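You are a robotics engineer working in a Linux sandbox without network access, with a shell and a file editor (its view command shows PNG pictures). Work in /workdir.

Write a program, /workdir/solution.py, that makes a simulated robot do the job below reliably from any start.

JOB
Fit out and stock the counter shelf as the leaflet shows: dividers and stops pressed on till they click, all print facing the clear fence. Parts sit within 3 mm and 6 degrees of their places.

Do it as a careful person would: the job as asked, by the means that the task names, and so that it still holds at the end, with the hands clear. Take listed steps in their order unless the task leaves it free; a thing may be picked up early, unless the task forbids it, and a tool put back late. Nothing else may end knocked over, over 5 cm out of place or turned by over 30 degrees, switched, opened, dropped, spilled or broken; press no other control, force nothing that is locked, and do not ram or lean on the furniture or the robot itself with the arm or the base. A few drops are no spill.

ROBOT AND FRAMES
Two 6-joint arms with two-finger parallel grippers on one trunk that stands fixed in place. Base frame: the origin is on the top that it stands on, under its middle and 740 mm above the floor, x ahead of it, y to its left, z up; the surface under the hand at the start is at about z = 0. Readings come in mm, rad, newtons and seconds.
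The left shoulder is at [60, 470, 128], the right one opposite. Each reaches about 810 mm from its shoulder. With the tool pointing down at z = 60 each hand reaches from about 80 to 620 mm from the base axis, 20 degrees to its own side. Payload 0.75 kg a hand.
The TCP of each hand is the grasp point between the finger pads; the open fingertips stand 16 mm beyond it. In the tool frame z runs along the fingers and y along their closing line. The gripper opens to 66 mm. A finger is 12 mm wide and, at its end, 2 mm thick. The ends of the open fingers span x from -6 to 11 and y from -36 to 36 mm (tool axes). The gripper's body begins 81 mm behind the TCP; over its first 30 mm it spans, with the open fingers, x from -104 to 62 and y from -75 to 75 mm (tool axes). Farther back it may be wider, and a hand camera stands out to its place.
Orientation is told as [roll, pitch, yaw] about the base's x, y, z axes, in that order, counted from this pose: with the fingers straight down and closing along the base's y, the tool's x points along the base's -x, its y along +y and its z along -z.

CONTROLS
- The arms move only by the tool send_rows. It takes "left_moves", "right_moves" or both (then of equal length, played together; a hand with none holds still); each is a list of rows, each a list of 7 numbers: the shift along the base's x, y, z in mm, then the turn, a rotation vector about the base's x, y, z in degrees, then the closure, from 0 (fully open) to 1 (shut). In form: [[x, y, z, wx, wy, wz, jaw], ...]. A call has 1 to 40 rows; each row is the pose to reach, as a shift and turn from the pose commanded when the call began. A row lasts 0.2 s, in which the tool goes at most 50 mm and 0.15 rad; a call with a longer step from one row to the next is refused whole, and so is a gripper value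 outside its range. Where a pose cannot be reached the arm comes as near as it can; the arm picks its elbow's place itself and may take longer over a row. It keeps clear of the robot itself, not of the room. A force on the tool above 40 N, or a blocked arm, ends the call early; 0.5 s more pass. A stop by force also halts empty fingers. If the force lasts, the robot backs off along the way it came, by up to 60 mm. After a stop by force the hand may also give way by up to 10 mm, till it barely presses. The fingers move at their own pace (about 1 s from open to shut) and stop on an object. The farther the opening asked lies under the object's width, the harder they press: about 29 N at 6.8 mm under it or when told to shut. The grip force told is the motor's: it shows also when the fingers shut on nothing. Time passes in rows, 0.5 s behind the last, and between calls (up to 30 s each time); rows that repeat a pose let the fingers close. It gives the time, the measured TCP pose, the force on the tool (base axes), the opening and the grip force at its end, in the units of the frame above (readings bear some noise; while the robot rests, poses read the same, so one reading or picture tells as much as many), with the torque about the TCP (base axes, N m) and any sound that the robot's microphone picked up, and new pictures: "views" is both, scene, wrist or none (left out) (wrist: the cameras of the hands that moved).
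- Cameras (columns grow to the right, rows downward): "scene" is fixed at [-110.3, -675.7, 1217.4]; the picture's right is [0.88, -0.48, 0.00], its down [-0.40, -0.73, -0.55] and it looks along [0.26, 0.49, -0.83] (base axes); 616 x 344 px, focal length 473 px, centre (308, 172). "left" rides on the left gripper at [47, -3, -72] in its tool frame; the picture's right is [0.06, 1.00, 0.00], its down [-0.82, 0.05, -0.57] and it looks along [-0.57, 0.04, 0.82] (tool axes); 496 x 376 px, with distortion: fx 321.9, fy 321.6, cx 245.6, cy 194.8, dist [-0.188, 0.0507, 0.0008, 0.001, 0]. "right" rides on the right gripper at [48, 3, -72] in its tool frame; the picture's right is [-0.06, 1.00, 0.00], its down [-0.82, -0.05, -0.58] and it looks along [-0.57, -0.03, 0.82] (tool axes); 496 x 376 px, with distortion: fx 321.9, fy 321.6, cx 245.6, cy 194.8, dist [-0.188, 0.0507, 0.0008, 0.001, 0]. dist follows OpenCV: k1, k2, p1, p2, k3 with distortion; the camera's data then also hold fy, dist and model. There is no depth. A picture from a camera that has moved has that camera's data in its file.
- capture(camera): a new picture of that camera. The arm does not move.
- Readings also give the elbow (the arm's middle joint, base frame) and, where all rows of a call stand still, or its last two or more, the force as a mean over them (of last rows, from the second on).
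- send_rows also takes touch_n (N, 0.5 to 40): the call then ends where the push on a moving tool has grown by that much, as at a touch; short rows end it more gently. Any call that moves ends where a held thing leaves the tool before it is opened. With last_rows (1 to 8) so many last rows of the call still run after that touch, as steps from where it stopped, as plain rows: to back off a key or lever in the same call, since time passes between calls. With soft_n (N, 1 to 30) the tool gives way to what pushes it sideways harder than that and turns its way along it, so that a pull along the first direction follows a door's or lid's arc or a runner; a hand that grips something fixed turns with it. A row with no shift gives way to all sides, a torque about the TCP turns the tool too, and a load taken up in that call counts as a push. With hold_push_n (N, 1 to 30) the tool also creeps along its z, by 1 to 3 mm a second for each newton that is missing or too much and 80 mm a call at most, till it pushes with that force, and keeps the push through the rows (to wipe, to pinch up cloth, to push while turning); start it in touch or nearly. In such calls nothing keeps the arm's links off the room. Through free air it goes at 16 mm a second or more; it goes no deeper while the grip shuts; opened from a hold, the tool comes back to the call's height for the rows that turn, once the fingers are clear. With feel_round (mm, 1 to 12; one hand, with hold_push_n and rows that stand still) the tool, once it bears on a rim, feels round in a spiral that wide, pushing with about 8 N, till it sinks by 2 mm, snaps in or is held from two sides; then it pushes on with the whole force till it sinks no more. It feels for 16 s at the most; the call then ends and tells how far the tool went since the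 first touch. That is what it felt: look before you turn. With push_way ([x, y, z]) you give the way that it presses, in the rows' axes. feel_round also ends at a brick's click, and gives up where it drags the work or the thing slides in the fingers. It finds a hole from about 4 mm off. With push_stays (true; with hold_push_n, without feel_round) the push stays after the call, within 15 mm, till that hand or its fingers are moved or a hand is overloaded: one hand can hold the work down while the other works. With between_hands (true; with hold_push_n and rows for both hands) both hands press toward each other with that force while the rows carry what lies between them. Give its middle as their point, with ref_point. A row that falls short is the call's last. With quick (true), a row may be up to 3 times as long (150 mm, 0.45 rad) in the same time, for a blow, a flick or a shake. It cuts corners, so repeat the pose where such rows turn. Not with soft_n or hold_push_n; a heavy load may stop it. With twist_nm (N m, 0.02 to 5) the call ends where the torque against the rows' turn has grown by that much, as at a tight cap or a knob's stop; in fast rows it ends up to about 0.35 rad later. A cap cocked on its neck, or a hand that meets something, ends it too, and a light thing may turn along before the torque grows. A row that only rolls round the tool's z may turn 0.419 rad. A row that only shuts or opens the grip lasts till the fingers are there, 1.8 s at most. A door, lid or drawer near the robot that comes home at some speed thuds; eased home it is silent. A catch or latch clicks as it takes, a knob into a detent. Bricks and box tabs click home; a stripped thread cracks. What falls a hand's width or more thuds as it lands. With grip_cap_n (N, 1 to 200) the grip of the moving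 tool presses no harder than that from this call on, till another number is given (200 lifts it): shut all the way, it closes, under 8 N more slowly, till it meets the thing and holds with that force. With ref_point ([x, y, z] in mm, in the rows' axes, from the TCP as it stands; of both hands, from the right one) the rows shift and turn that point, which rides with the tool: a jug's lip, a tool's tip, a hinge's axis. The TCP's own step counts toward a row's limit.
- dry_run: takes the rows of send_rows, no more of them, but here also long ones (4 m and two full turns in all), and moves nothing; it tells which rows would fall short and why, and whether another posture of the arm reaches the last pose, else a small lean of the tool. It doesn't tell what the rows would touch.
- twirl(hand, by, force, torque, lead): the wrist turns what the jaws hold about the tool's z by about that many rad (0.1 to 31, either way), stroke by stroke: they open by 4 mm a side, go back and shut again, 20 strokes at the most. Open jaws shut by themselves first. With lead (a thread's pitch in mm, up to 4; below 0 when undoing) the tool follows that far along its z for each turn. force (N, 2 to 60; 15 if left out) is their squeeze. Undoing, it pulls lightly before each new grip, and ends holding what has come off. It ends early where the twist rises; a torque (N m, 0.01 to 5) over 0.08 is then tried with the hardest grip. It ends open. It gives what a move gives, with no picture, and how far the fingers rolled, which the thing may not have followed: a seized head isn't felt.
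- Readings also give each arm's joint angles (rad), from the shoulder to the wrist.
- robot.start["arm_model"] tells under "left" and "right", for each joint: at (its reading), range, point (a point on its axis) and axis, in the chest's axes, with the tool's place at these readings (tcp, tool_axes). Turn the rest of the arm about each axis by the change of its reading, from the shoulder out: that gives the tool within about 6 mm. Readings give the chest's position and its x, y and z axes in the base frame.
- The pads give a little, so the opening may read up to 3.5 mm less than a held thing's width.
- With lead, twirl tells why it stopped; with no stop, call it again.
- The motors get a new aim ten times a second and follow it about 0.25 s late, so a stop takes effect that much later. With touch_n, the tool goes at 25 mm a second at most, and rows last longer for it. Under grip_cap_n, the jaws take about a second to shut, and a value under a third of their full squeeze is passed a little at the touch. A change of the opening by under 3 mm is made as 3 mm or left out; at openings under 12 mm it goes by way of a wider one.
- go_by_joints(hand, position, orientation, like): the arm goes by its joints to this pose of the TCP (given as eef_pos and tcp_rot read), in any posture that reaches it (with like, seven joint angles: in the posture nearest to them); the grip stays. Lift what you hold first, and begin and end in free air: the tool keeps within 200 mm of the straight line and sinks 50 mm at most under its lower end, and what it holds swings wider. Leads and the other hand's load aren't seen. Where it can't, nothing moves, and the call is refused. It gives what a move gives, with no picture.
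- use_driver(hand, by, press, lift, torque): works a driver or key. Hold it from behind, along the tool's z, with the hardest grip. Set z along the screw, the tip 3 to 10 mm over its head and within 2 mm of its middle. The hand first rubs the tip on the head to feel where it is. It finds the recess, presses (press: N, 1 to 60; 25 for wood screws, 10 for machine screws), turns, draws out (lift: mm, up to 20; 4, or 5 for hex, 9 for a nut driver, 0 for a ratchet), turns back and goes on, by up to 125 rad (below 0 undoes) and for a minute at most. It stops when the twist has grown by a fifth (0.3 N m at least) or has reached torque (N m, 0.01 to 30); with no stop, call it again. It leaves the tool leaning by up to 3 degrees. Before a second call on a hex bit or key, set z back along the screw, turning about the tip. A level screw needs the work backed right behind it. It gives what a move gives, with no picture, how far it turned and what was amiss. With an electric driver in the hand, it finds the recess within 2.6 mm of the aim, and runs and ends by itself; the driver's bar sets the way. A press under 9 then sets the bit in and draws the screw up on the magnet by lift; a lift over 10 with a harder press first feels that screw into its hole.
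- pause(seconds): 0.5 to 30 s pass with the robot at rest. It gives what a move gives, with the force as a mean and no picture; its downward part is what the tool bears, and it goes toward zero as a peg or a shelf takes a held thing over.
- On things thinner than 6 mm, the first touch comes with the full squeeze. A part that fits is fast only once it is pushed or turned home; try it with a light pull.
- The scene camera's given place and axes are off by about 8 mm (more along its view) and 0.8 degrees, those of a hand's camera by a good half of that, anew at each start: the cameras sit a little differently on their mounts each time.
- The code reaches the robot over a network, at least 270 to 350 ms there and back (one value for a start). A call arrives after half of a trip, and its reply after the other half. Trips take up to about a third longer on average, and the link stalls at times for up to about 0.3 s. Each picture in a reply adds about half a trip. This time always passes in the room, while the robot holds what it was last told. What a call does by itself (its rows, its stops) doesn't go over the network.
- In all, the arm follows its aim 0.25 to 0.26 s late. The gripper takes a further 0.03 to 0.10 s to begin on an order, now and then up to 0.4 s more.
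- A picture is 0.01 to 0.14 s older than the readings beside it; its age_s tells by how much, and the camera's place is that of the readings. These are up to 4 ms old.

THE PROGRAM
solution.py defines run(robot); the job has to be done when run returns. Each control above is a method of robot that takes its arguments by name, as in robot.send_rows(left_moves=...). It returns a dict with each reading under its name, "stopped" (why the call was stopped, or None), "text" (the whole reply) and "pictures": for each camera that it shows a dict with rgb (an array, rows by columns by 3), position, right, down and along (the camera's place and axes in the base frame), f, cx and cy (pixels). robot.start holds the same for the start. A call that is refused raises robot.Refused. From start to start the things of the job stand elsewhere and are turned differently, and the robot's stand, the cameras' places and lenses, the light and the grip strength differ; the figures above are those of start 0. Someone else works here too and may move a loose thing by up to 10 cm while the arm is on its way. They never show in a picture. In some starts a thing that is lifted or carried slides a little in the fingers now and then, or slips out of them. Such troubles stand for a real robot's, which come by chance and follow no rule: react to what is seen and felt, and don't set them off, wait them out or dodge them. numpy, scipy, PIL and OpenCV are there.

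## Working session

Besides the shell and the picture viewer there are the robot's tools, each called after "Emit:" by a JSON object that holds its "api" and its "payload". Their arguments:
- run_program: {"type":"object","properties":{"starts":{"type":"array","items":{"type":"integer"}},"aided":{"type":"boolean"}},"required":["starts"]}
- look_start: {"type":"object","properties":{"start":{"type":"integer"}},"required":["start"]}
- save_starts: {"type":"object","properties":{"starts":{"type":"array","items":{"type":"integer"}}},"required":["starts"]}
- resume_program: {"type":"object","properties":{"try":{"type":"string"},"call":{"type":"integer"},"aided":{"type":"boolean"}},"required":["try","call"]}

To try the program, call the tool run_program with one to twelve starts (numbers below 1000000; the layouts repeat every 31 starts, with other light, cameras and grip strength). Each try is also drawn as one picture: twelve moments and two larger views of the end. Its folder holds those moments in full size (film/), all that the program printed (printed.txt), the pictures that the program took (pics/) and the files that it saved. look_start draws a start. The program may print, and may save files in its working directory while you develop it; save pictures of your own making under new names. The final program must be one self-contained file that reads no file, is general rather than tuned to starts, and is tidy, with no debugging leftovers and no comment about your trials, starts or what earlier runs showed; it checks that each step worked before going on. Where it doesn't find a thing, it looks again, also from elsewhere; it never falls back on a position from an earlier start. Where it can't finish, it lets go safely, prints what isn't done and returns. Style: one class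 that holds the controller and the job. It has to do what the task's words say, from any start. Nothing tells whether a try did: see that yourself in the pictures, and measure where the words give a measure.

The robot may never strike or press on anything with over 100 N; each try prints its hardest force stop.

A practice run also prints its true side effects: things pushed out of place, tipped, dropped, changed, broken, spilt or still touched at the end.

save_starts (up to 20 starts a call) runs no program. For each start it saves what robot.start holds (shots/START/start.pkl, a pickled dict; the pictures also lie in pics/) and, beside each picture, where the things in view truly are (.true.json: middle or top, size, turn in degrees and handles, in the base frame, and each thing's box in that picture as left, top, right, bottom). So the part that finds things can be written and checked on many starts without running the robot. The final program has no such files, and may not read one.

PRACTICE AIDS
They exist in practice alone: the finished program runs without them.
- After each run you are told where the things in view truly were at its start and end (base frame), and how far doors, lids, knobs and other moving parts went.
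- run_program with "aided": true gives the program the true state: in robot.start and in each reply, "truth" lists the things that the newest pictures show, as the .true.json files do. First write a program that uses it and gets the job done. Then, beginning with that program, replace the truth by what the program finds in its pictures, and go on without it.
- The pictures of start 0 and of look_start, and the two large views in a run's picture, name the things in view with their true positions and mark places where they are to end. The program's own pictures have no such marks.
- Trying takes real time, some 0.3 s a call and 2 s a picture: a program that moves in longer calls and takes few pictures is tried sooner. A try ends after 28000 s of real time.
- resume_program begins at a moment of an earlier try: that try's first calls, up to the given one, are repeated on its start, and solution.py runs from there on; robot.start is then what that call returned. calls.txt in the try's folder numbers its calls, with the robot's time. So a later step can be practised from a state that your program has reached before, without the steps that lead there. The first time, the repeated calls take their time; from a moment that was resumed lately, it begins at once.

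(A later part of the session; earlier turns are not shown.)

Emit:
{"api": "run_program", "payload": {"starts": [195,196,197,198,199,200,201,202,203,204], "aided": true}}

```text
start 195: the program ran to its end; ended at 1497 s after 562 calls; force stops 0; side effects: none; picture: runs/061_start195/film.png
truly, at the start (base frame, mm): counter shelf middle [260.0, -50.0, 19.0], turned -90.0 degrees; front fence middle [385.0, -155.0, 25.0], turned -91.0 degrees; header board middle [433.0, -156.0, 76.0], turned -91.0 degrees; dish bar pack middle [286.0, -335.0, 34.0], turned -78.0 degrees; freshener pack middle [124.0, -354.0, 45.0], turned 154.0 degrees; rose soap pack middle [246.0, -481.0, 38.0], turned -171.0 degrees; lane divider middle [181.0, 135.0, 28.0], turned -91.0 degrees; lane divider middle [347.0, 189.0, 28.0], turned -64.0 degrees; lane divider middle [212.0, 248.0, 28.0], turned -85.0 degrees; lane divider middle [302.0, 338.0, 28.0], turned -120.0 degrees; back stop middle [146.0, -96.0, 6.0], turned -99.0 degrees; back stop middle [402.0, 333.0, 6.0], turned -19.0 degrees; back stop middle [432.0, 261.0, 6.0], turned -38.0 degrees; counter shelf leaflet middle [606.0, 154.0, 133.0], turned -90.0 degrees; figure three tile middle [345.0, 443.0, 35.0], turned -90.0 degrees; figure four tile middle [275.0, 467.0, 35.0], turned -90.0 degrees
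truly, at the end (base frame, mm): counter shelf middle [260.0, -50.0, 19.0], turned -90.0 degrees; front fence middle [385.0, -155.0, 25.0], turned -91.0 degrees; header board middle [433.0, -156.0, 76.0], turned -91.0 degrees; dish bar pack middle [286.0, -335.0, 34.0], turned -78.0 degrees; freshener pack middle [124.0, -354.0, 45.0], turned 154.0 degrees; rose soap pack middle [246.0, -481.0, 38.0], turned -171.0 degrees; lane divider middle [181.0, 135.0, 28.0], turned -91.0 degrees; lane divider middle [347.0, 189.0, 28.0], turned -64.0 degrees; lane divider middle [212.0, 248.0, 28.0], turned -85.0 degrees; lane divider middle [302.0, 338.0, 28.0], turned -120.0 degrees; back stop middle [261.0, -60.0, 39.0], turned 90.0 degrees; back stop middle [261.0, -139.0, 39.0], turned -90.0 degrees; figure nine tile middle [345.0, 539.0, 35.0], turned -90.0 degrees; figure one tile middle [345.0, 491.0, 35.0], turned -90.0 degrees; figure five tile middle [275.0, 515.0, 35.0], turned -90.0 degrees; rupee tile middle [275.0, 563.0, 35.0], turned -90.0 degrees
Trouble: the left hand has not got through.
Trouble: a stop was not found.
Trouble: a stop was not found.
Trouble: a stop was not found.
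Trouble: a stop was not found.
Trouble: a stop was not found.
Trouble: a stop was not found.
Trouble: a stop was not found.
Trouble: a stop was not found.
Trouble: a stop was not found.
Trouble: a stop was not found.
Trouble: a stop was not found.
Trouble: a stop was not found.
Not done: 1 x stop, 4 x divider, 1 x fence, 1 x green, 1 x blue, 1 x red, 1 x header.

start 196: the program ran to its end; ended at 2081 s after 995 calls; force stops 0; side effects: ln soap was dropped, not set down; ln fresh was dropped, not set down; ln dish was dropped, not set down; picture: runs/061_start196/film.png
truly, at the start (base frame, mm): counter shelf middle [203.0, -99.0, 19.0], turned 108.0 degrees; front fence middle [472.0, -288.0, 25.0], turned -88.0 degrees; header board middle [520.0, -287.0, 76.0], turned -88.0 degrees; dish bar pack middle [394.0, -102.0, 34.0], turned -99.0 degrees; freshener pack middle [102.0, -312.0, 45.0], turned -3.0 degrees; rose soap pack middle [300.0, -381.0, 38.0], turned 63.0 degrees; lane divider middle [404.0, 22.0, 28.0], turned -63.0 degrees; lane divider middle [218.0, 130.0, 28.0], turned -109.0 degrees; lane divider middle [362.0, 170.0, 28.0], turned -126.0 degrees; back stop middle [497.0, 196.0, 6.0], turned 89.0 degrees; back stop middle [485.0, 269.0, 6.0], turned -28.0 degrees; back stop middle [405.0, 256.0, 6.0], turned 170.0 degrees; figure three tile middle [395.0, 393.0, 35.0], turned -90.0 degrees; figure four tile middle [325.0, 417.0, 35.0], turned -90.0 degrees; figure one tile middle [395.0, 441.0, 35.0], turned -90.0 degrees; panel holder middle [496.0, -288.0, 13.0], turned -88.0 degrees
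truly, at the end (base frame, mm): counter shelf middle [203.0, -99.0, 19.0], turned 108.0 degrees; front fence middle [264.0, -79.0, 35.0], turned -72.0 degrees; header board middle [140.0, -119.0, 86.0], turned 108.0 degrees; dish bar pack middle [257.0, -162.0, 52.0], turned 108.0 degrees; freshener pack middle [231.0, -79.0, 63.0], turned 108.0 degrees; rose soap pack middle [206.0, -4.0, 56.0], turned 108.0 degrees; lane divider middle [189.0, -57.0, 46.0], turned 108.0 degrees; lane divider middle [162.0, 27.0, 46.0], turned 108.0 degrees; lane divider middle [244.0, -225.0, 46.0], turned -72.0 degrees; lane divider middle [211.0, -122.0, 46.0], turned -72.0 degrees; back stop middle [199.0, -90.0, 39.0], turned 109.0 degrees; back stop middle [227.0, -174.0, 39.0], turned 109.0 degrees; back stop middle [175.0, -15.0, 39.0], turned -72.0 degrees; figure three tile middle [395.0, 393.0, 35.0], turned -90.0 degrees; figure holder middle [360.0, 465.0, 8.0], turned -90.0 degrees; top bar middle [485.0, 505.0, 13.0], turned -90.0 degrees
Trouble: the left hand has not got through.
Trouble: the right hand has not got through.
Trouble: the right hand has not got through.
Trouble: the right hand has not got through.
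Trouble: the right hand has not got through.
Trouble: the right hand has not got through.
The shelf is fitted out and stocked.

start 197: the program ran to its end; ended at 2090 s after 796 calls; force stops 0; side effects: none; picture: runs/061_start197/film.png
truly, at the start (base frame, mm): counter shelf middle [277.0, -3.0, 19.0], turned 93.0 degrees; front fence middle [408.0, -199.0, 25.0], turned -95.0 degrees; header board middle [455.0, -203.0, 76.0], turned -95.0 degrees; dish bar pack middle [119.0, -82.0, 34.0], turned 102.0 degrees; freshener pack middle [426.0, 82.0, 45.0], turned 91.0 degrees; rose soap pack middle [256.0, -229.0, 38.0], turned -138.0 degrees; lane divider middle [117.0, 79.0, 28.0], turned -73.0 degrees; lane divider middle [154.0, 186.0, 28.0], turned -102.0 degrees; lane divider middle [269.0, 253.0, 28.0], turned -116.0 degrees; lane divider middle [261.0, 326.0, 28.0], turned -85.0 degrees; back stop middle [409.0, 412.0, 6.0], turned -173.0 degrees; back stop middle [395.0, 300.0, 6.0], turned -132.0 degrees; back stop middle [262.0, 417.0, 6.0], turned 135.0 degrees; panel holder middle [432.0, -201.0, 13.0], turned -95.0 degrees; figure three tile middle [345.0, 493.0, 35.0], turned -90.0 degrees; figure four tile middle [275.0, 517.0, 35.0], turned -90.0 degrees
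truly, at the end (base frame, mm): counter shelf middle [277.0, -3.0, 19.0], turned 93.0 degrees; front fence middle [373.0, 6.0, 2.0], turned -87.0 degrees; header board middle [455.0, -203.0, 76.0], turned -95.0 degrees; dish bar pack middle [119.0, -82.0, 34.0], turned 102.0 degrees; freshener pack middle [426.0, 82.0, 45.0], turned 91.0 degrees; rose soap pack middle [256.0, -229.0, 38.0], turned -138.0 degrees; lane divider middle [275.0, 41.0, 46.0], turned 93.0 degrees; lane divider middle [270.0, 130.0, 46.0], turned -87.0 degrees; lane divider middle [284.0, -136.0, 46.0], turned -87.0 degrees; lane divider middle [278.0, -27.0, 46.0], turned -87.0 degrees; back stop middle [280.0, -82.0, 39.0], turned 94.0 degrees; back stop middle [272.0, 85.0, 39.0], turned 93.0 degrees; back stop middle [276.0, 7.0, 39.0], turned 94.0 degrees; figure three tile middle [345.0, 493.0, 35.0], turned -90.0 degrees; figure one tile middle [345.0, 541.0, 35.0], turned -90.0 degrees; figure four tile middle [275.0, 517.0, 35.0], turned -90.0 degrees
Trouble: the left hand has not got through.
Trouble: the left hand has not got through.
Trouble: the held divider is not seen.
Trouble: a divider was not found.
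Trouble: a divider was not found.
Trouble: the right hand has not got through.
Trouble: there is no way to bring the fence to its place.
Trouble: there is no way to bring the fence to its place.
Trouble: there is no way to bring the fence to its place.
Trouble: there is no way to bring the fence to its place.
Trouble: there is no way to bring the fence to its place.
Trouble: there is no way to bring the fence to its place.
Trouble: there is no way to bring the fence to its place.
Trouble: there is no way to bring the fence to its place.
Trouble: there is no way to bring the fence to its place.
Trouble: there is no way to bring the fence to its place.
Trouble: there is no way to bring the fence to its place.
Not done: 1 x fence, 1 x green, 1 x blue, 1 x red, 1 x header.

start 198: the program ran to its end; ended at 996 s after 349 calls; force stops 1, the hardest at 46 N; side effects: none; picture: runs/061_start198/film.png
truly, at the start (base frame, mm): counter shelf middle [170.0, -20.0, 19.0], turned 98.0 degrees; front fence middle [450.0, -154.0, 25.0], turned -90.0 degrees; header board middle [498.0, -154.0, 76.0], turned -90.0 degrees; dish bar pack middle [335.0, -120.0, 34.0], turned 85.0 degrees; freshener pack middle [438.0, 52.0, 45.0], turned -112.0 degrees; rose soap pack middle [153.0, -250.0, 38.0], turned 37.0 degrees; lane divider middle [387.0, 141.0, 28.0], turned -118.0 degrees; lane divider middle [314.0, 246.0, 28.0], turned -91.0 degrees; lane divider middle [229.0, 192.0, 28.0], turned -89.0 degrees; lane divider middle [173.0, 340.0, 28.0], turned -124.0 degrees; back stop middle [515.0, 44.0, 6.0], turned 107.0 degrees; back stop middle [326.0, 372.0, 6.0], turned -48.0 degrees; back stop middle [485.0, 143.0, 6.0], turned 45.0 degrees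; panel holder middle [474.0, -154.0, 13.0], turned -90.0 degrees; figure three tile middle [395.0, 493.0, 35.0], turned -90.0 degrees; figure four tile middle [325.0, 517.0, 35.0], turned -90.0 degrees
truly, at the end (base frame, mm): counter shelf middle [186.0, -24.0, 19.0], turned 99.0 degrees; front fence middle [450.0, -154.0, 25.0], turned -90.0 degrees; header board middle [498.0, -154.0, 76.0], turned -90.0 degrees; dish bar pack middle [335.0, -120.0, 34.0], turned 85.0 degrees; freshener pack middle [438.0, 52.0, 45.0], turned -112.0 degrees; rose soap pack middle [153.0, -250.0, 38.0], turned 37.0 degrees; lane divider middle [387.0, 141.0, 28.0], turned -118.0 degrees; lane divider middle [316.0, 249.0, 28.0], turned -88.0 degrees; lane divider middle [229.0, 192.0, 28.0], turned -89.0 degrees; lane divider middle [173.0, 340.0, 28.0], turned -124.0 degrees; back stop middle [515.0, 44.0, 6.0], turned 107.0 degrees; back stop middle [370.0, 227.0, 6.0], turned -43.0 degrees; back stop middle [172.0, 64.0, 39.0], turned -81.0 degrees; figure four tile middle [325.0, 517.0, 35.0], turned -90.0 degrees; figure five tile middle [325.0, 565.0, 35.0], turned -90.0 degrees; figure three tile middle [395.0, 493.0, 35.0], turned -90.0 degrees
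Trouble: the left hand has not got through.
Trouble: there is no way to bring the stop to its place.
Trouble: there is no way to bring the stop to its place.
Trouble: there is no way to bring the stop to its place.
Trouble: there is no way to bring the stop to its place.
Trouble: the way to the stop is blocked.
Trouble: there is no way to bring the stop to its place.
Trouble: there is no way to bring the stop to its place.
Trouble: there is no way to bring the stop to its place.
Trouble: there is no way to bring the stop to its place.
Trouble: there is no way to bring the stop to its place.
Trouble: there is no way to bring the stop to its place.
Trouble: there is no way to bring the stop to its place.
Not done: 2 x stop, 4 x divider, 1 x fence, 1 x green, 1 x blue, 1 x red, 1 x header.

start 199: the program ran to its end; ended at 1631 s after 658 calls; force stops 0; side effects: none; picture: runs/061_start199/film.png
truly, at the start (base frame, mm): counter shelf middle [243.0, -14.0, 19.0], turned -23.0 degrees; front fence middle [453.0, -205.0, 25.0], turned -92.0 degrees; header board middle [501.0, -207.0, 76.0], turned -92.0 degrees; dish bar pack middle [326.0, -289.0, 34.0], turned 30.0 degrees; freshener pack middle [207.0, -201.0, 45.0], turned -99.0 degrees; rose soap pack middle [148.0, -340.0, 38.0], turned 40.0 degrees; lane divider middle [370.0, 174.0, 28.0], turned -61.0 degrees; lane divider middle [228.0, 183.0, 28.0], turned -82.0 degrees; lane divider middle [211.0, 278.0, 28.0], turned -92.0 degrees; lane divider middle [254.0, 231.0, 28.0], turned -90.0 degrees; back stop middle [368.0, 248.0, 6.0], turned -115.0 degrees; back stop middle [412.0, 318.0, 6.0], turned 55.0 degrees; back stop middle [500.0, 221.0, 6.0], turned 118.0 degrees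; figure three tile middle [395.0, 493.0, 35.0], turned -90.0 degrees; panel holder middle [477.0, -206.0, 13.0], turned -92.0 degrees; counter shelf leaflet middle [649.0, 81.0, 133.0], turned -89.0 degrees
truly, at the end (base frame, mm): counter shelf middle [243.0, -14.0, 19.0], turned -23.0 degrees; front fence middle [425.0, -132.0, 2.0], turned -92.0 degrees; header board middle [500.0, -207.0, 76.0], turned -92.0 degrees; dish bar pack middle [326.0, -289.0, 34.0], turned 30.0 degrees; freshener pack middle [207.0, -201.0, 45.0], turned -99.0 degrees; rose soap pack middle [148.0, -340.0, 38.0], turned 40.0 degrees; lane divider middle [120.0, 37.0, 46.0], turned 157.0 degrees; lane divider middle [284.0, -31.0, 46.0], turned 158.0 degrees; lane divider middle [221.0, -5.0, 46.0], turned 158.0 degrees; lane divider middle [366.0, -65.0, 46.0], turned 157.0 degrees; back stop middle [325.0, -47.0, 39.0], turned -22.0 degrees; back stop middle [252.0, -17.0, 39.0], turned 157.0 degrees; back stop middle [171.0, 17.0, 39.0], turned 157.0 degrees; figure four tile middle [325.0, 517.0, 35.0], turned -90.0 degrees; figure five tile middle [325.0, 565.0, 35.0], turned -90.0 degrees; figure one tile middle [395.0, 541.0, 35.0], turned -90.0 degrees
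Trouble: the left hand has not got through.
Trouble: the left hand has not got through.
Trouble: the right hand has not got through.
Trouble: there is no way to bring the fence to its place.
Trouble: there is no way to bring the fence to its place.
Trouble: there is no way to bring the fence to its place.
Trouble: there is no way to bring the fence to its place.
Trouble: there is no way to bring the fence to its place.
Trouble: there is no way to bring the fence to its place.
Trouble: there is no way to bring the fence to its place.
Trouble: there is no way to bring the fence to its place.
Trouble: there is no way to bring the fence to its place.
Trouble: there is no way to bring the fence to its place.
Trouble: there is no way to bring the fence to its place.
Not done: 1 x fence, 1 x green, 1 x blue, 1 x red, 1 x header.

start 200: the program ran to its end; ended at 1511 s after 573 calls; force stops 0; side effects: none; picture: runs/061_start200/film.png
truly, at the start (base frame, mm): counter shelf middle [234.0, 12.0, 19.0], turned 36.0 degrees; front fence middle [442.0, -234.0, 25.0], turned -94.0 degrees; header board middle [490.0, -238.0, 76.0], turned -94.0 degrees; dish bar pack middle [210.0, -410.0, 34.0], turned 20.0 degrees; freshener pack middle [632.0, -182.0, 45.0], turned -23.0 degrees; rose soap pack middle [273.0, -224.0, 38.0], turned 15.0 degrees; lane divider middle [301.0, 208.0, 28.0], turned -91.0 degrees; lane divider middle [307.0, 254.0, 28.0], turned -83.0 degrees; lane divider middle [296.0, 306.0, 28.0], turned -93.0 degrees; lane divider middle [356.0, 371.0, 28.0], turned -64.0 degrees; back stop middle [404.0, 275.0, 6.0], turned -180.0 degrees; back stop middle [484.0, 347.0, 6.0], turned -29.0 degrees; back stop middle [439.0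, 116.0, 6.0], turned -16.0 degrees; counter shelf leaflet middle [652.0, 183.0, 133.0], turned -92.0 degrees; panel holder middle [466.0, -236.0, 13.0], turned -94.0 degrees; figure three tile middle [395.0, 493.0, 35.0], turned -90.0 degrees
truly, at the end (base frame, mm): counter shelf middle [234.0, 12.0, 19.0], turned 36.0 degrees; front fence middle [442.0, -234.0, 25.0], turned -94.0 degrees; header board middle [490.0, -238.0, 76.0], turned -94.0 degrees; dish bar pack middle [210.0, -410.0, 34.0], turned 20.0 degrees; freshener pack middle [632.0, -182.0, 45.0], turned -23.0 degrees; rose soap pack middle [273.0, -224.0, 38.0], turned 15.0 degrees; lane divider middle [301.0, 208.0, 28.0], turned -91.0 degrees; lane divider middle [307.0, 254.0, 28.0], turned -83.0 degrees; lane divider middle [296.0, 306.0, 28.0], turned -93.0 degrees; lane divider middle [356.0, 371.0, 28.0], turned -64.0 degrees; back stop middle [305.0, 65.0, 39.0], turned 37.0 degrees; back stop middle [422.0, 187.0, 16.0], turned 37.0 degrees; back stop middle [170.0, -34.0, 39.0], turned -144.0 degrees; figure four tile middle [325.0, 517.0, 35.0], turned -90.0 degrees; figure five tile middle [325.0, 565.0, 35.0], turned -90.0 degrees; figure one tile middle [395.0, 541.0, 35.0], turned -90.0 degrees
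Trouble: the left hand has not got through.
Trouble: a stop was not found.
Trouble: a stop was not found.
Trouble: a stop was not found.
Trouble: a stop was not found.
Trouble: a stop was not found.
Trouble: a stop was not found.
Trouble: a stop was not found.
Trouble: a stop was not found.
Trouble: a stop was not found.
Trouble: a stop was not found.
Trouble: a stop was not found.
Trouble: a stop was not found.
Not done: 1 x stop, 4 x divider, 1 x fence, 1 x green, 1 x blue, 1 x red, 1 x header.

start 201: the program ran to its end; ended at 1336 s after 393 calls; force stops 0; side effects: none; picture: runs/061_start201/film.png
truly, at the start (base frame, mm): counter shelf middle [343.0, 28.0, 19.0], turned 3.0 degrees; front fence middle [404.0, -231.0, 25.0], turned -94.0 degrees; header board middle [452.0, -235.0, 76.0], turned -94.0 degrees; dish bar pack middle [311.0, -227.0, 34.0], turned 104.0 degrees; freshener pack middle [161.0, -172.0, 45.0], turned -17.0 degrees; rose soap pack middle [153.0, -354.0, 38.0], turned -62.0 degrees; lane divider middle [148.0, 140.0, 28.0], turned -86.0 degrees; lane divider middle [227.0, 199.0, 28.0], turned -87.0 degrees; lane divider middle [308.0, 144.0, 28.0], turned -90.0 degrees; lane divider middle [174.0, 271.0, 28.0], turned -84.0 degrees; back stop middle [99.0, -37.0, 6.0], turned -30.0 degrees; back stop middle [431.0, 255.0, 6.0], turned 104.0 degrees; back stop middle [311.0, 298.0, 6.0], turned 83.0 degrees; figure three tile middle [345.0, 443.0, 35.0], turned -90.0 degrees; figure one tile middle [345.0, 491.0, 35.0], turned -90.0 degrees; figure nine tile middle [345.0, 539.0, 35.0], turned -90.0 degrees
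truly, at the end (base frame, mm): counter shelf middle [343.0, 28.0, 19.0], turned 3.0 degrees; front fence middle [404.0, -231.0, 25.0], turned -94.0 degrees; header board middle [452.0, -235.0, 76.0], turned -94.0 degrees; dish bar pack middle [311.0, -227.0, 34.0], turned 104.0 degrees; freshener pack middle [161.0, -172.0, 45.0], turned -17.0 degrees; rose soap pack middle [153.0, -354.0, 38.0], turned -62.0 degrees; lane divider middle [148.0, 140.0, 28.0], turned -86.0 degrees; lane divider middle [227.0, 199.0, 28.0], turned -87.0 degrees; lane divider middle [308.0, 144.0, 28.0], turned -90.0 degrees; lane divider middle [174.0, 271.0, 28.0], turned -84.0 degrees; back stop middle [353.0, 29.0, 39.0], turned 3.0 degrees; back stop middle [380.0, 131.0, 6.0], turned 180.0 degrees; back stop middle [431.0, 34.0, 39.0], turned 4.0 degrees; figure five tile middle [275.0, 515.0, 35.0], turned -90.0 degrees; rupee tile middle [275.0, 563.0, 35.0], turned -90.0 degrees; figure seven tile middle [345.0, 587.0, 35.0], turned -90.0 degrees
Trouble: the left hand has not got through.
Trouble: there is no way to bring the stop to its place.
Trouble: there is no way to bring the stop to its place.
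Trouble: there is no way to bring the stop to its place.
Trouble: there is no way to bring the stop to its place.
Trouble: there is no way to bring the stop to its place.
Trouble: there is no way to bring the stop to its place.
Trouble: there is no way to bring the stop to its place.
Trouble: there is no way to bring the stop to its place.
Trouble: there is no way to bring the stop to its place.
Trouble: there is no way to bring the stop to its place.
Trouble: there is no way to bring the stop to its place.
Trouble: there is no way to bring the stop to its place.
Not done: 1 x stop, 4 x divider, 1 x fence, 1 x green, 1 x blue, 1 x red, 1 x header.

start 202: the program ran to its end; ended at 1536 s after 583 calls; force stops 0; side effects: none; picture: runs/061_start202/film.png
truly, at the start (base frame, mm): counter shelf middle [262.0, 4.0, 19.0], turned -136.0 degrees; front fence middle [456.0, -190.0, 25.0], turned -90.0 degrees; header board middle [504.0, -190.0, 76.0], turned -90.0 degrees; dish bar pack middle [394.0, -331.0, 34.0], turned -78.0 degrees; freshener pack middle [302.0, -240.0, 45.0], turned 14.0 degrees; rose soap pack middle [271.0, -337.0, 38.0], turned 104.0 degrees; lane divider middle [253.0, 194.0, 28.0], turned -95.0 degrees; lane divider middle [208.0, 256.0, 28.0], turned -87.0 degrees; lane divider middle [308.0, 301.0, 28.0], turned -84.0 degrees; lane divider middle [214.0, 360.0, 28.0], turned -81.0 degrees; back stop middle [465.0, 120.0, 6.0], turned 39.0 degrees; back stop middle [495.0, 38.0, 6.0], turned -122.0 degrees; back stop middle [399.0, 221.0, 6.0], turned -120.0 degrees; panel holder middle [480.0, -190.0, 13.0], turned -90.0 degrees; counter shelf leaflet middle [650.0, 185.0, 133.0], turned -91.0 degrees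; figure three tile middle [395.0, 493.0, 35.0], turned -90.0 degrees
truly, at the end (base frame, mm): counter shelf middle [262.0, 4.0, 19.0], turned -136.0 degrees; front fence middle [456.0, -190.0, 25.0], turned -90.0 degrees; header board middle [504.0, -190.0, 76.0], turned -90.0 degrees; dish bar pack middle [394.0, -331.0, 34.0], turned -78.0 degrees; freshener pack middle [302.0, -240.0, 45.0], turned 14.0 degrees; rose soap pack middle [271.0, -337.0, 38.0], turned 104.0 degrees; lane divider middle [253.0, 194.0, 28.0], turned -95.0 degrees; lane divider middle [208.0, 256.0, 28.0], turned -87.0 degrees; lane divider middle [308.0, 301.0, 28.0], turned -84.0 degrees; lane divider middle [214.0, 360.0, 28.0], turned -81.0 degrees; back stop middle [180.0, 197.0, 16.0], turned -17.0 degrees; back stop middle [319.0, 58.0, 39.0], turned -135.0 degrees; back stop middle [198.0, -58.0, 39.0], turned 43.0 degrees; figure four tile middle [325.0, 517.0, 35.0], turned -90.0 degrees; figure five tile middle [325.0, 565.0, 35.0], turned -90.0 degrees; figure one tile middle [395.0, 541.0, 35.0], turned -90.0 degrees
Trouble: the right hand has not got through.
Trouble: a stop was not found.
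Trouble: a stop was not found.
Trouble: a stop was not found.
Trouble: a stop was not found.
Trouble: a stop was not found.
Trouble: a stop was not found.
Trouble: a stop was not found.
Trouble: a stop was not found.
Trouble: a stop was not found.
Trouble: there is no way to bring the stop to its place.
Trouble: a stop was not found.
Trouble: a stop was not found.
Not done: 1 x stop, 4 x divider, 1 x fence, 1 x green, 1 x blue, 1 x red, 1 x header.

start 203: the program ran to its end; ended at 2021 s after 989 calls; force stops 0; side effects: none; picture: runs/061_start203/film.png
truly, at the start (base frame, mm): counter shelf middle [245.0, -87.0, 19.0], turned -131.0 degrees; front fence middle [434.0, -301.0, 25.0], turned -90.0 degrees; header board middle [482.0, -301.0, 76.0], turned -90.0 degrees; dish bar pack middle [343.0, -297.0, 34.0], turned 170.0 degrees; freshener pack middle [493.0, -32.0, 45.0], turned 143.0 degrees; rose soap pack middle [353.0, -459.0, 38.0], turned -22.0 degrees; lane divider middle [286.0, 110.0, 28.0], turned -89.0 degrees; lane divider middle [252.0, 156.0, 28.0], turned -84.0 degrees; lane divider middle [252.0, 193.0, 28.0], turned -89.0 degrees; lane divider middle [329.0, 281.0, 28.0], turned -58.0 degrees; back stop middle [506.0, 45.0, 6.0], turned 15.0 degrees; back stop middle [501.0, 112.0, 6.0], turned 168.0 degrees; back stop middle [482.0, 186.0, 6.0], turned 78.0 degrees; panel holder middle [458.0, -301.0, 13.0], turned -90.0 degrees; figure three tile middle [395.0, 393.0, 35.0], turned -90.0 degrees; figure one tile middle [395.0, 441.0, 35.0], turned -90.0 degrees
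truly, at the end (base frame, mm): counter shelf middle [245.0, -87.0, 19.0], turned -130.0 degrees; front fence middle [196.0, -46.0, 35.0], turned -130.0 degrees; header board middle [295.0, -129.0, 86.0], turned -130.0 degrees; dish bar pack middle [271.0, -6.0, 52.0], turned -131.0 degrees; freshener pack middle [214.0, -74.0, 63.0], turned -131.0 degrees; rose soap pack middle [163.0, -133.0, 56.0], turned -131.0 degrees; lane divider middle [159.0, -188.0, 46.0], turned 50.0 degrees; lane divider middle [331.0, 14.0, 46.0], turned -131.0 degrees; lane divider middle [261.0, -68.0, 46.0], turned -130.0 degrees; lane divider middle [216.0, -121.0, 46.0], turned -130.0 degrees; figure three tile middle [395.0, 393.0, 35.0], turned -90.0 degrees; figure holder middle [360.0, 465.0, 8.0], turned -90.0 degrees; panel holder middle [457.0, -301.0, 13.0], turned -90.0 degrees; offer sign leaflet middle [654.0, 660.0, 133.0], turned -90.0 degrees
Trouble: the left hand has not got through.
Trouble: the left hand has not got through.
Trouble: the right hand has not got through.
Trouble: the right hand has not got through.
Trouble: the right hand has not got through.
Trouble: the red is not where it was.
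Trouble: the left hand has not got through.
The shelf is fitted out and stocked.

start 204: the program ran to its end; ended at 2764 s after 1224 calls; force stops 0; side effects: none; picture: runs/061_start204/film.png
truly, at the start (base frame, mm): counter shelf middle [260.0, 0.0, 19.0], turned -90.0 degrees; front fence middle [398.0, -190.0, 25.0], turned -97.0 degrees; header board middle [445.0, -196.0, 76.0], turned -97.0 degrees; dish bar pack middle [284.0, -221.0, 34.0], turned -170.0 degrees; freshener pack middle [140.0, -222.0, 45.0], turned 179.0 degrees; rose soap pack middle [215.0, -302.0, 38.0], turned -92.0 degrees; lane divider middle [134.0, 204.0, 28.0], turned -83.0 degrees; lane divider middle [204.0, 250.0, 28.0], turned -83.0 degrees; lane divider middle [307.0, 305.0, 28.0], turned -95.0 degrees; lane divider middle [162.0, 336.0, 28.0], turned -79.0 degrees; back stop middle [309.0, 247.0, 6.0], turned -144.0 degrees; back stop middle [232.0, 192.0, 6.0], turned 86.0 degrees; back stop middle [287.0, 365.0, 6.0], turned -57.0 degrees; panel holder middle [422.0, -193.0, 13.0], turned -97.0 degrees; counter shelf leaflet middle [509.0, 197.0, 133.0], turned -95.0 degrees; figure three tile middle [345.0, 493.0, 35.0], turned -90.0 degrees
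truly, at the end (base frame, mm): counter shelf middle [260.0, 0.0, 19.0], turned -90.0 degrees; front fence middle [196.0, 0.0, 35.0], turned 90.0 degrees; header board middle [445.0, -196.0, 76.0], turned -97.0 degrees; dish bar pack middle [352.0, -111.0, 47.0], turned 155.0 degrees; freshener pack middle [228.0, -9.0, 63.0], turned -90.0 degrees; rose soap pack middle [228.0, -86.0, 81.0], turned -90.0 degrees; lane divider middle [260.0, -44.0, 46.0], turned -90.0 degrees; lane divider middle [260.0, -133.0, 46.0], turned 90.0 degrees; lane divider middle [260.0, 133.0, 46.0], turned -90.0 degrees; lane divider middle [260.0, 24.0, 46.0], turned -90.0 degrees; back stop middle [261.0, 79.0, 39.0], turned 89.0 degrees; figure one tile middle [345.0, 541.0, 35.0], turned -90.0 degrees; figure three tile middle [345.0, 493.0, 35.0], turned -90.0 degrees; figure four tile middle [275.0, 517.0, 35.0], turned -90.0 degrees; figure nine tile middle [345.0, 589.0, 35.0], turned -90.0 degrees; figure five tile middle [275.0, 565.0, 35.0], turned -90.0 degrees
Trouble: the left hand has not got through.
Trouble: the left hand has not got through.
Trouble: the right hand has not got through.
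Trouble: the right hand has not got through.
Trouble: the right hand has not got through.
Trouble: the right hand has not got through.
Trouble: there is no way to bring the green to its place.
Trouble: there is no way to bring the green to its place.
Trouble: there is no way to bring the green to its place.
Trouble: a green was not found.
Trouble: a green was not found.
Trouble: a green was not found.
Trouble: a green was not found.
Trouble: a green was not found.
Trouble: a green was not found.
Trouble: a green was not found.
Trouble: a green was not found.
Not done: 1 x green, 1 x red, 1 x header.
```

```bash
cd /workdir && cp final_059.py solution.py && wc -l src/* && cat dev/drop.py && cat mk.sh && cat dig.sh
```

```text
   240 src/a_geom.py
   158 src/b_shapes.py
   207 src/c_vision.py
   214 src/c_wsearch.py
   131 src/c_xhunt.py
   189 src/d_paths.py
   281 src/d_plan.py
   404 src/e_control.py
   567 src/f_job.py
  2391 total
# dev only: test harness that opens the fingers in mid-carry, to exercise the recovery
DROPS=dict(stop=1,divider=1,fence=1,green=1,blue=1,red=1,header=0)
_instrument=instrument
def instrument(j,rec,stop_at=None):
    _instrument(j,rec); rng=np.random.default_rng(int(abs(j.hands[0].camera[0,3])*1e4)%9999+SEED); left=dict(DROPS); trv=j.travel
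    def travel(hand,goal):
        th=hand.held
        if not th or left[th.kind]<=0 or rng.random()>(.4 if th.kind in CLICKING else .9): return trv(hand,goal)
        left[th.kind]-=1; real=rec.r.send_rows; key=f'{hand.name}_moves'
        def fake(**kw):
            rows=[list(r) for r in kw[key]]; k=int(rng.integers(min(DROP_FROM,len(rows)-1),max(2,min(len(rows),DROP_TO)))); jaw=float(max(0,1-(hand.opening+14)/66))
            if th.kind in TIPPED:
                ax=j.pose_of(hand)[:3,0]*(1,1,0); ax=ax/norm(ax)*rng.choice([-1,1]); r0=rows[k]; R0=turn(np.radians(r0[3:6]))
                rows=rows[:k+1]+[[*r0[:3],*map(float,np.degrees(turn_vector(turn(R0@ax*np.radians(a))@R0))),1.0] for a in (7,14,21,28,35,35,35,35,35,35,35)]; k+=8
            rows=rows[:k+4]
            for r in rows[k:]: r[6]=jaw
            rows+=[rows[-1][:6]+[1.0]]*3
            r=dict(real(**{**kw,key:rows})); r['stopped']='test drop'; say('   DROP',th.kind,'row',k,'of',len(kw[key]),r.get('heard'),r[f'{hand.name}_opening'],[(t['centre'],t['yaw'],t['tilt']) for t in true_things(r) if KIND.get(t['name'])==th.kind]); return r
        rec.send_rows=lambda **kw:(lambda r:(rec.calls.append(('send_rows',kw,r)),r)[1])(fake(**kw))
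        try: return trv(hand,goal)
        finally: del rec.send_rows
    j.travel=travel
TIPPED=(); SEED=5; DROP_FROM=2; DROP_TO=25
#!/bin/bash
# mk.sh [RESUME tuple] [ONLY tuple]
cd /workdir; echo "RESUME=${1:-None}; ONLY=${2:-None}" > dev/opt.py; python3 build.py dev/log.py dev/opt.py dev/main.py $3
#!/bin/bash
# dig.sh RUN : digest
for d in /workdir/runs/$1*; do echo "## $(basename $d): $(grep -E '^plan' $d/say.txt | sed -E 's/plan\(([a-z]{2})[a-z]*\) -> way\(([0-9]+)\.[0-9] (.).*(meet|spot).*/\1:\3\2\4/; s/plan\(([a-z]{2})[a-z]*\) -> way\(([0-9]+)\.[0-9] (.).*/\1:\3\2/; s/meet/H/; s/spot/S/' | tr '\n' ' ')"
grep -E "TROUBLE|FAILED|END|Error|-> False|send .* False|hunt|DROP|pop" $d/say.txt | grep -v "search_again" | sed 's/^ *//; s/  */ /g; s/; the commanded pose is now the measured one//; s/np.float64//g; s/\.0,/,/g; s/\.0]/]/g' | cut -c1-${3:-150} | uniq | head -${2:-25}; done
```

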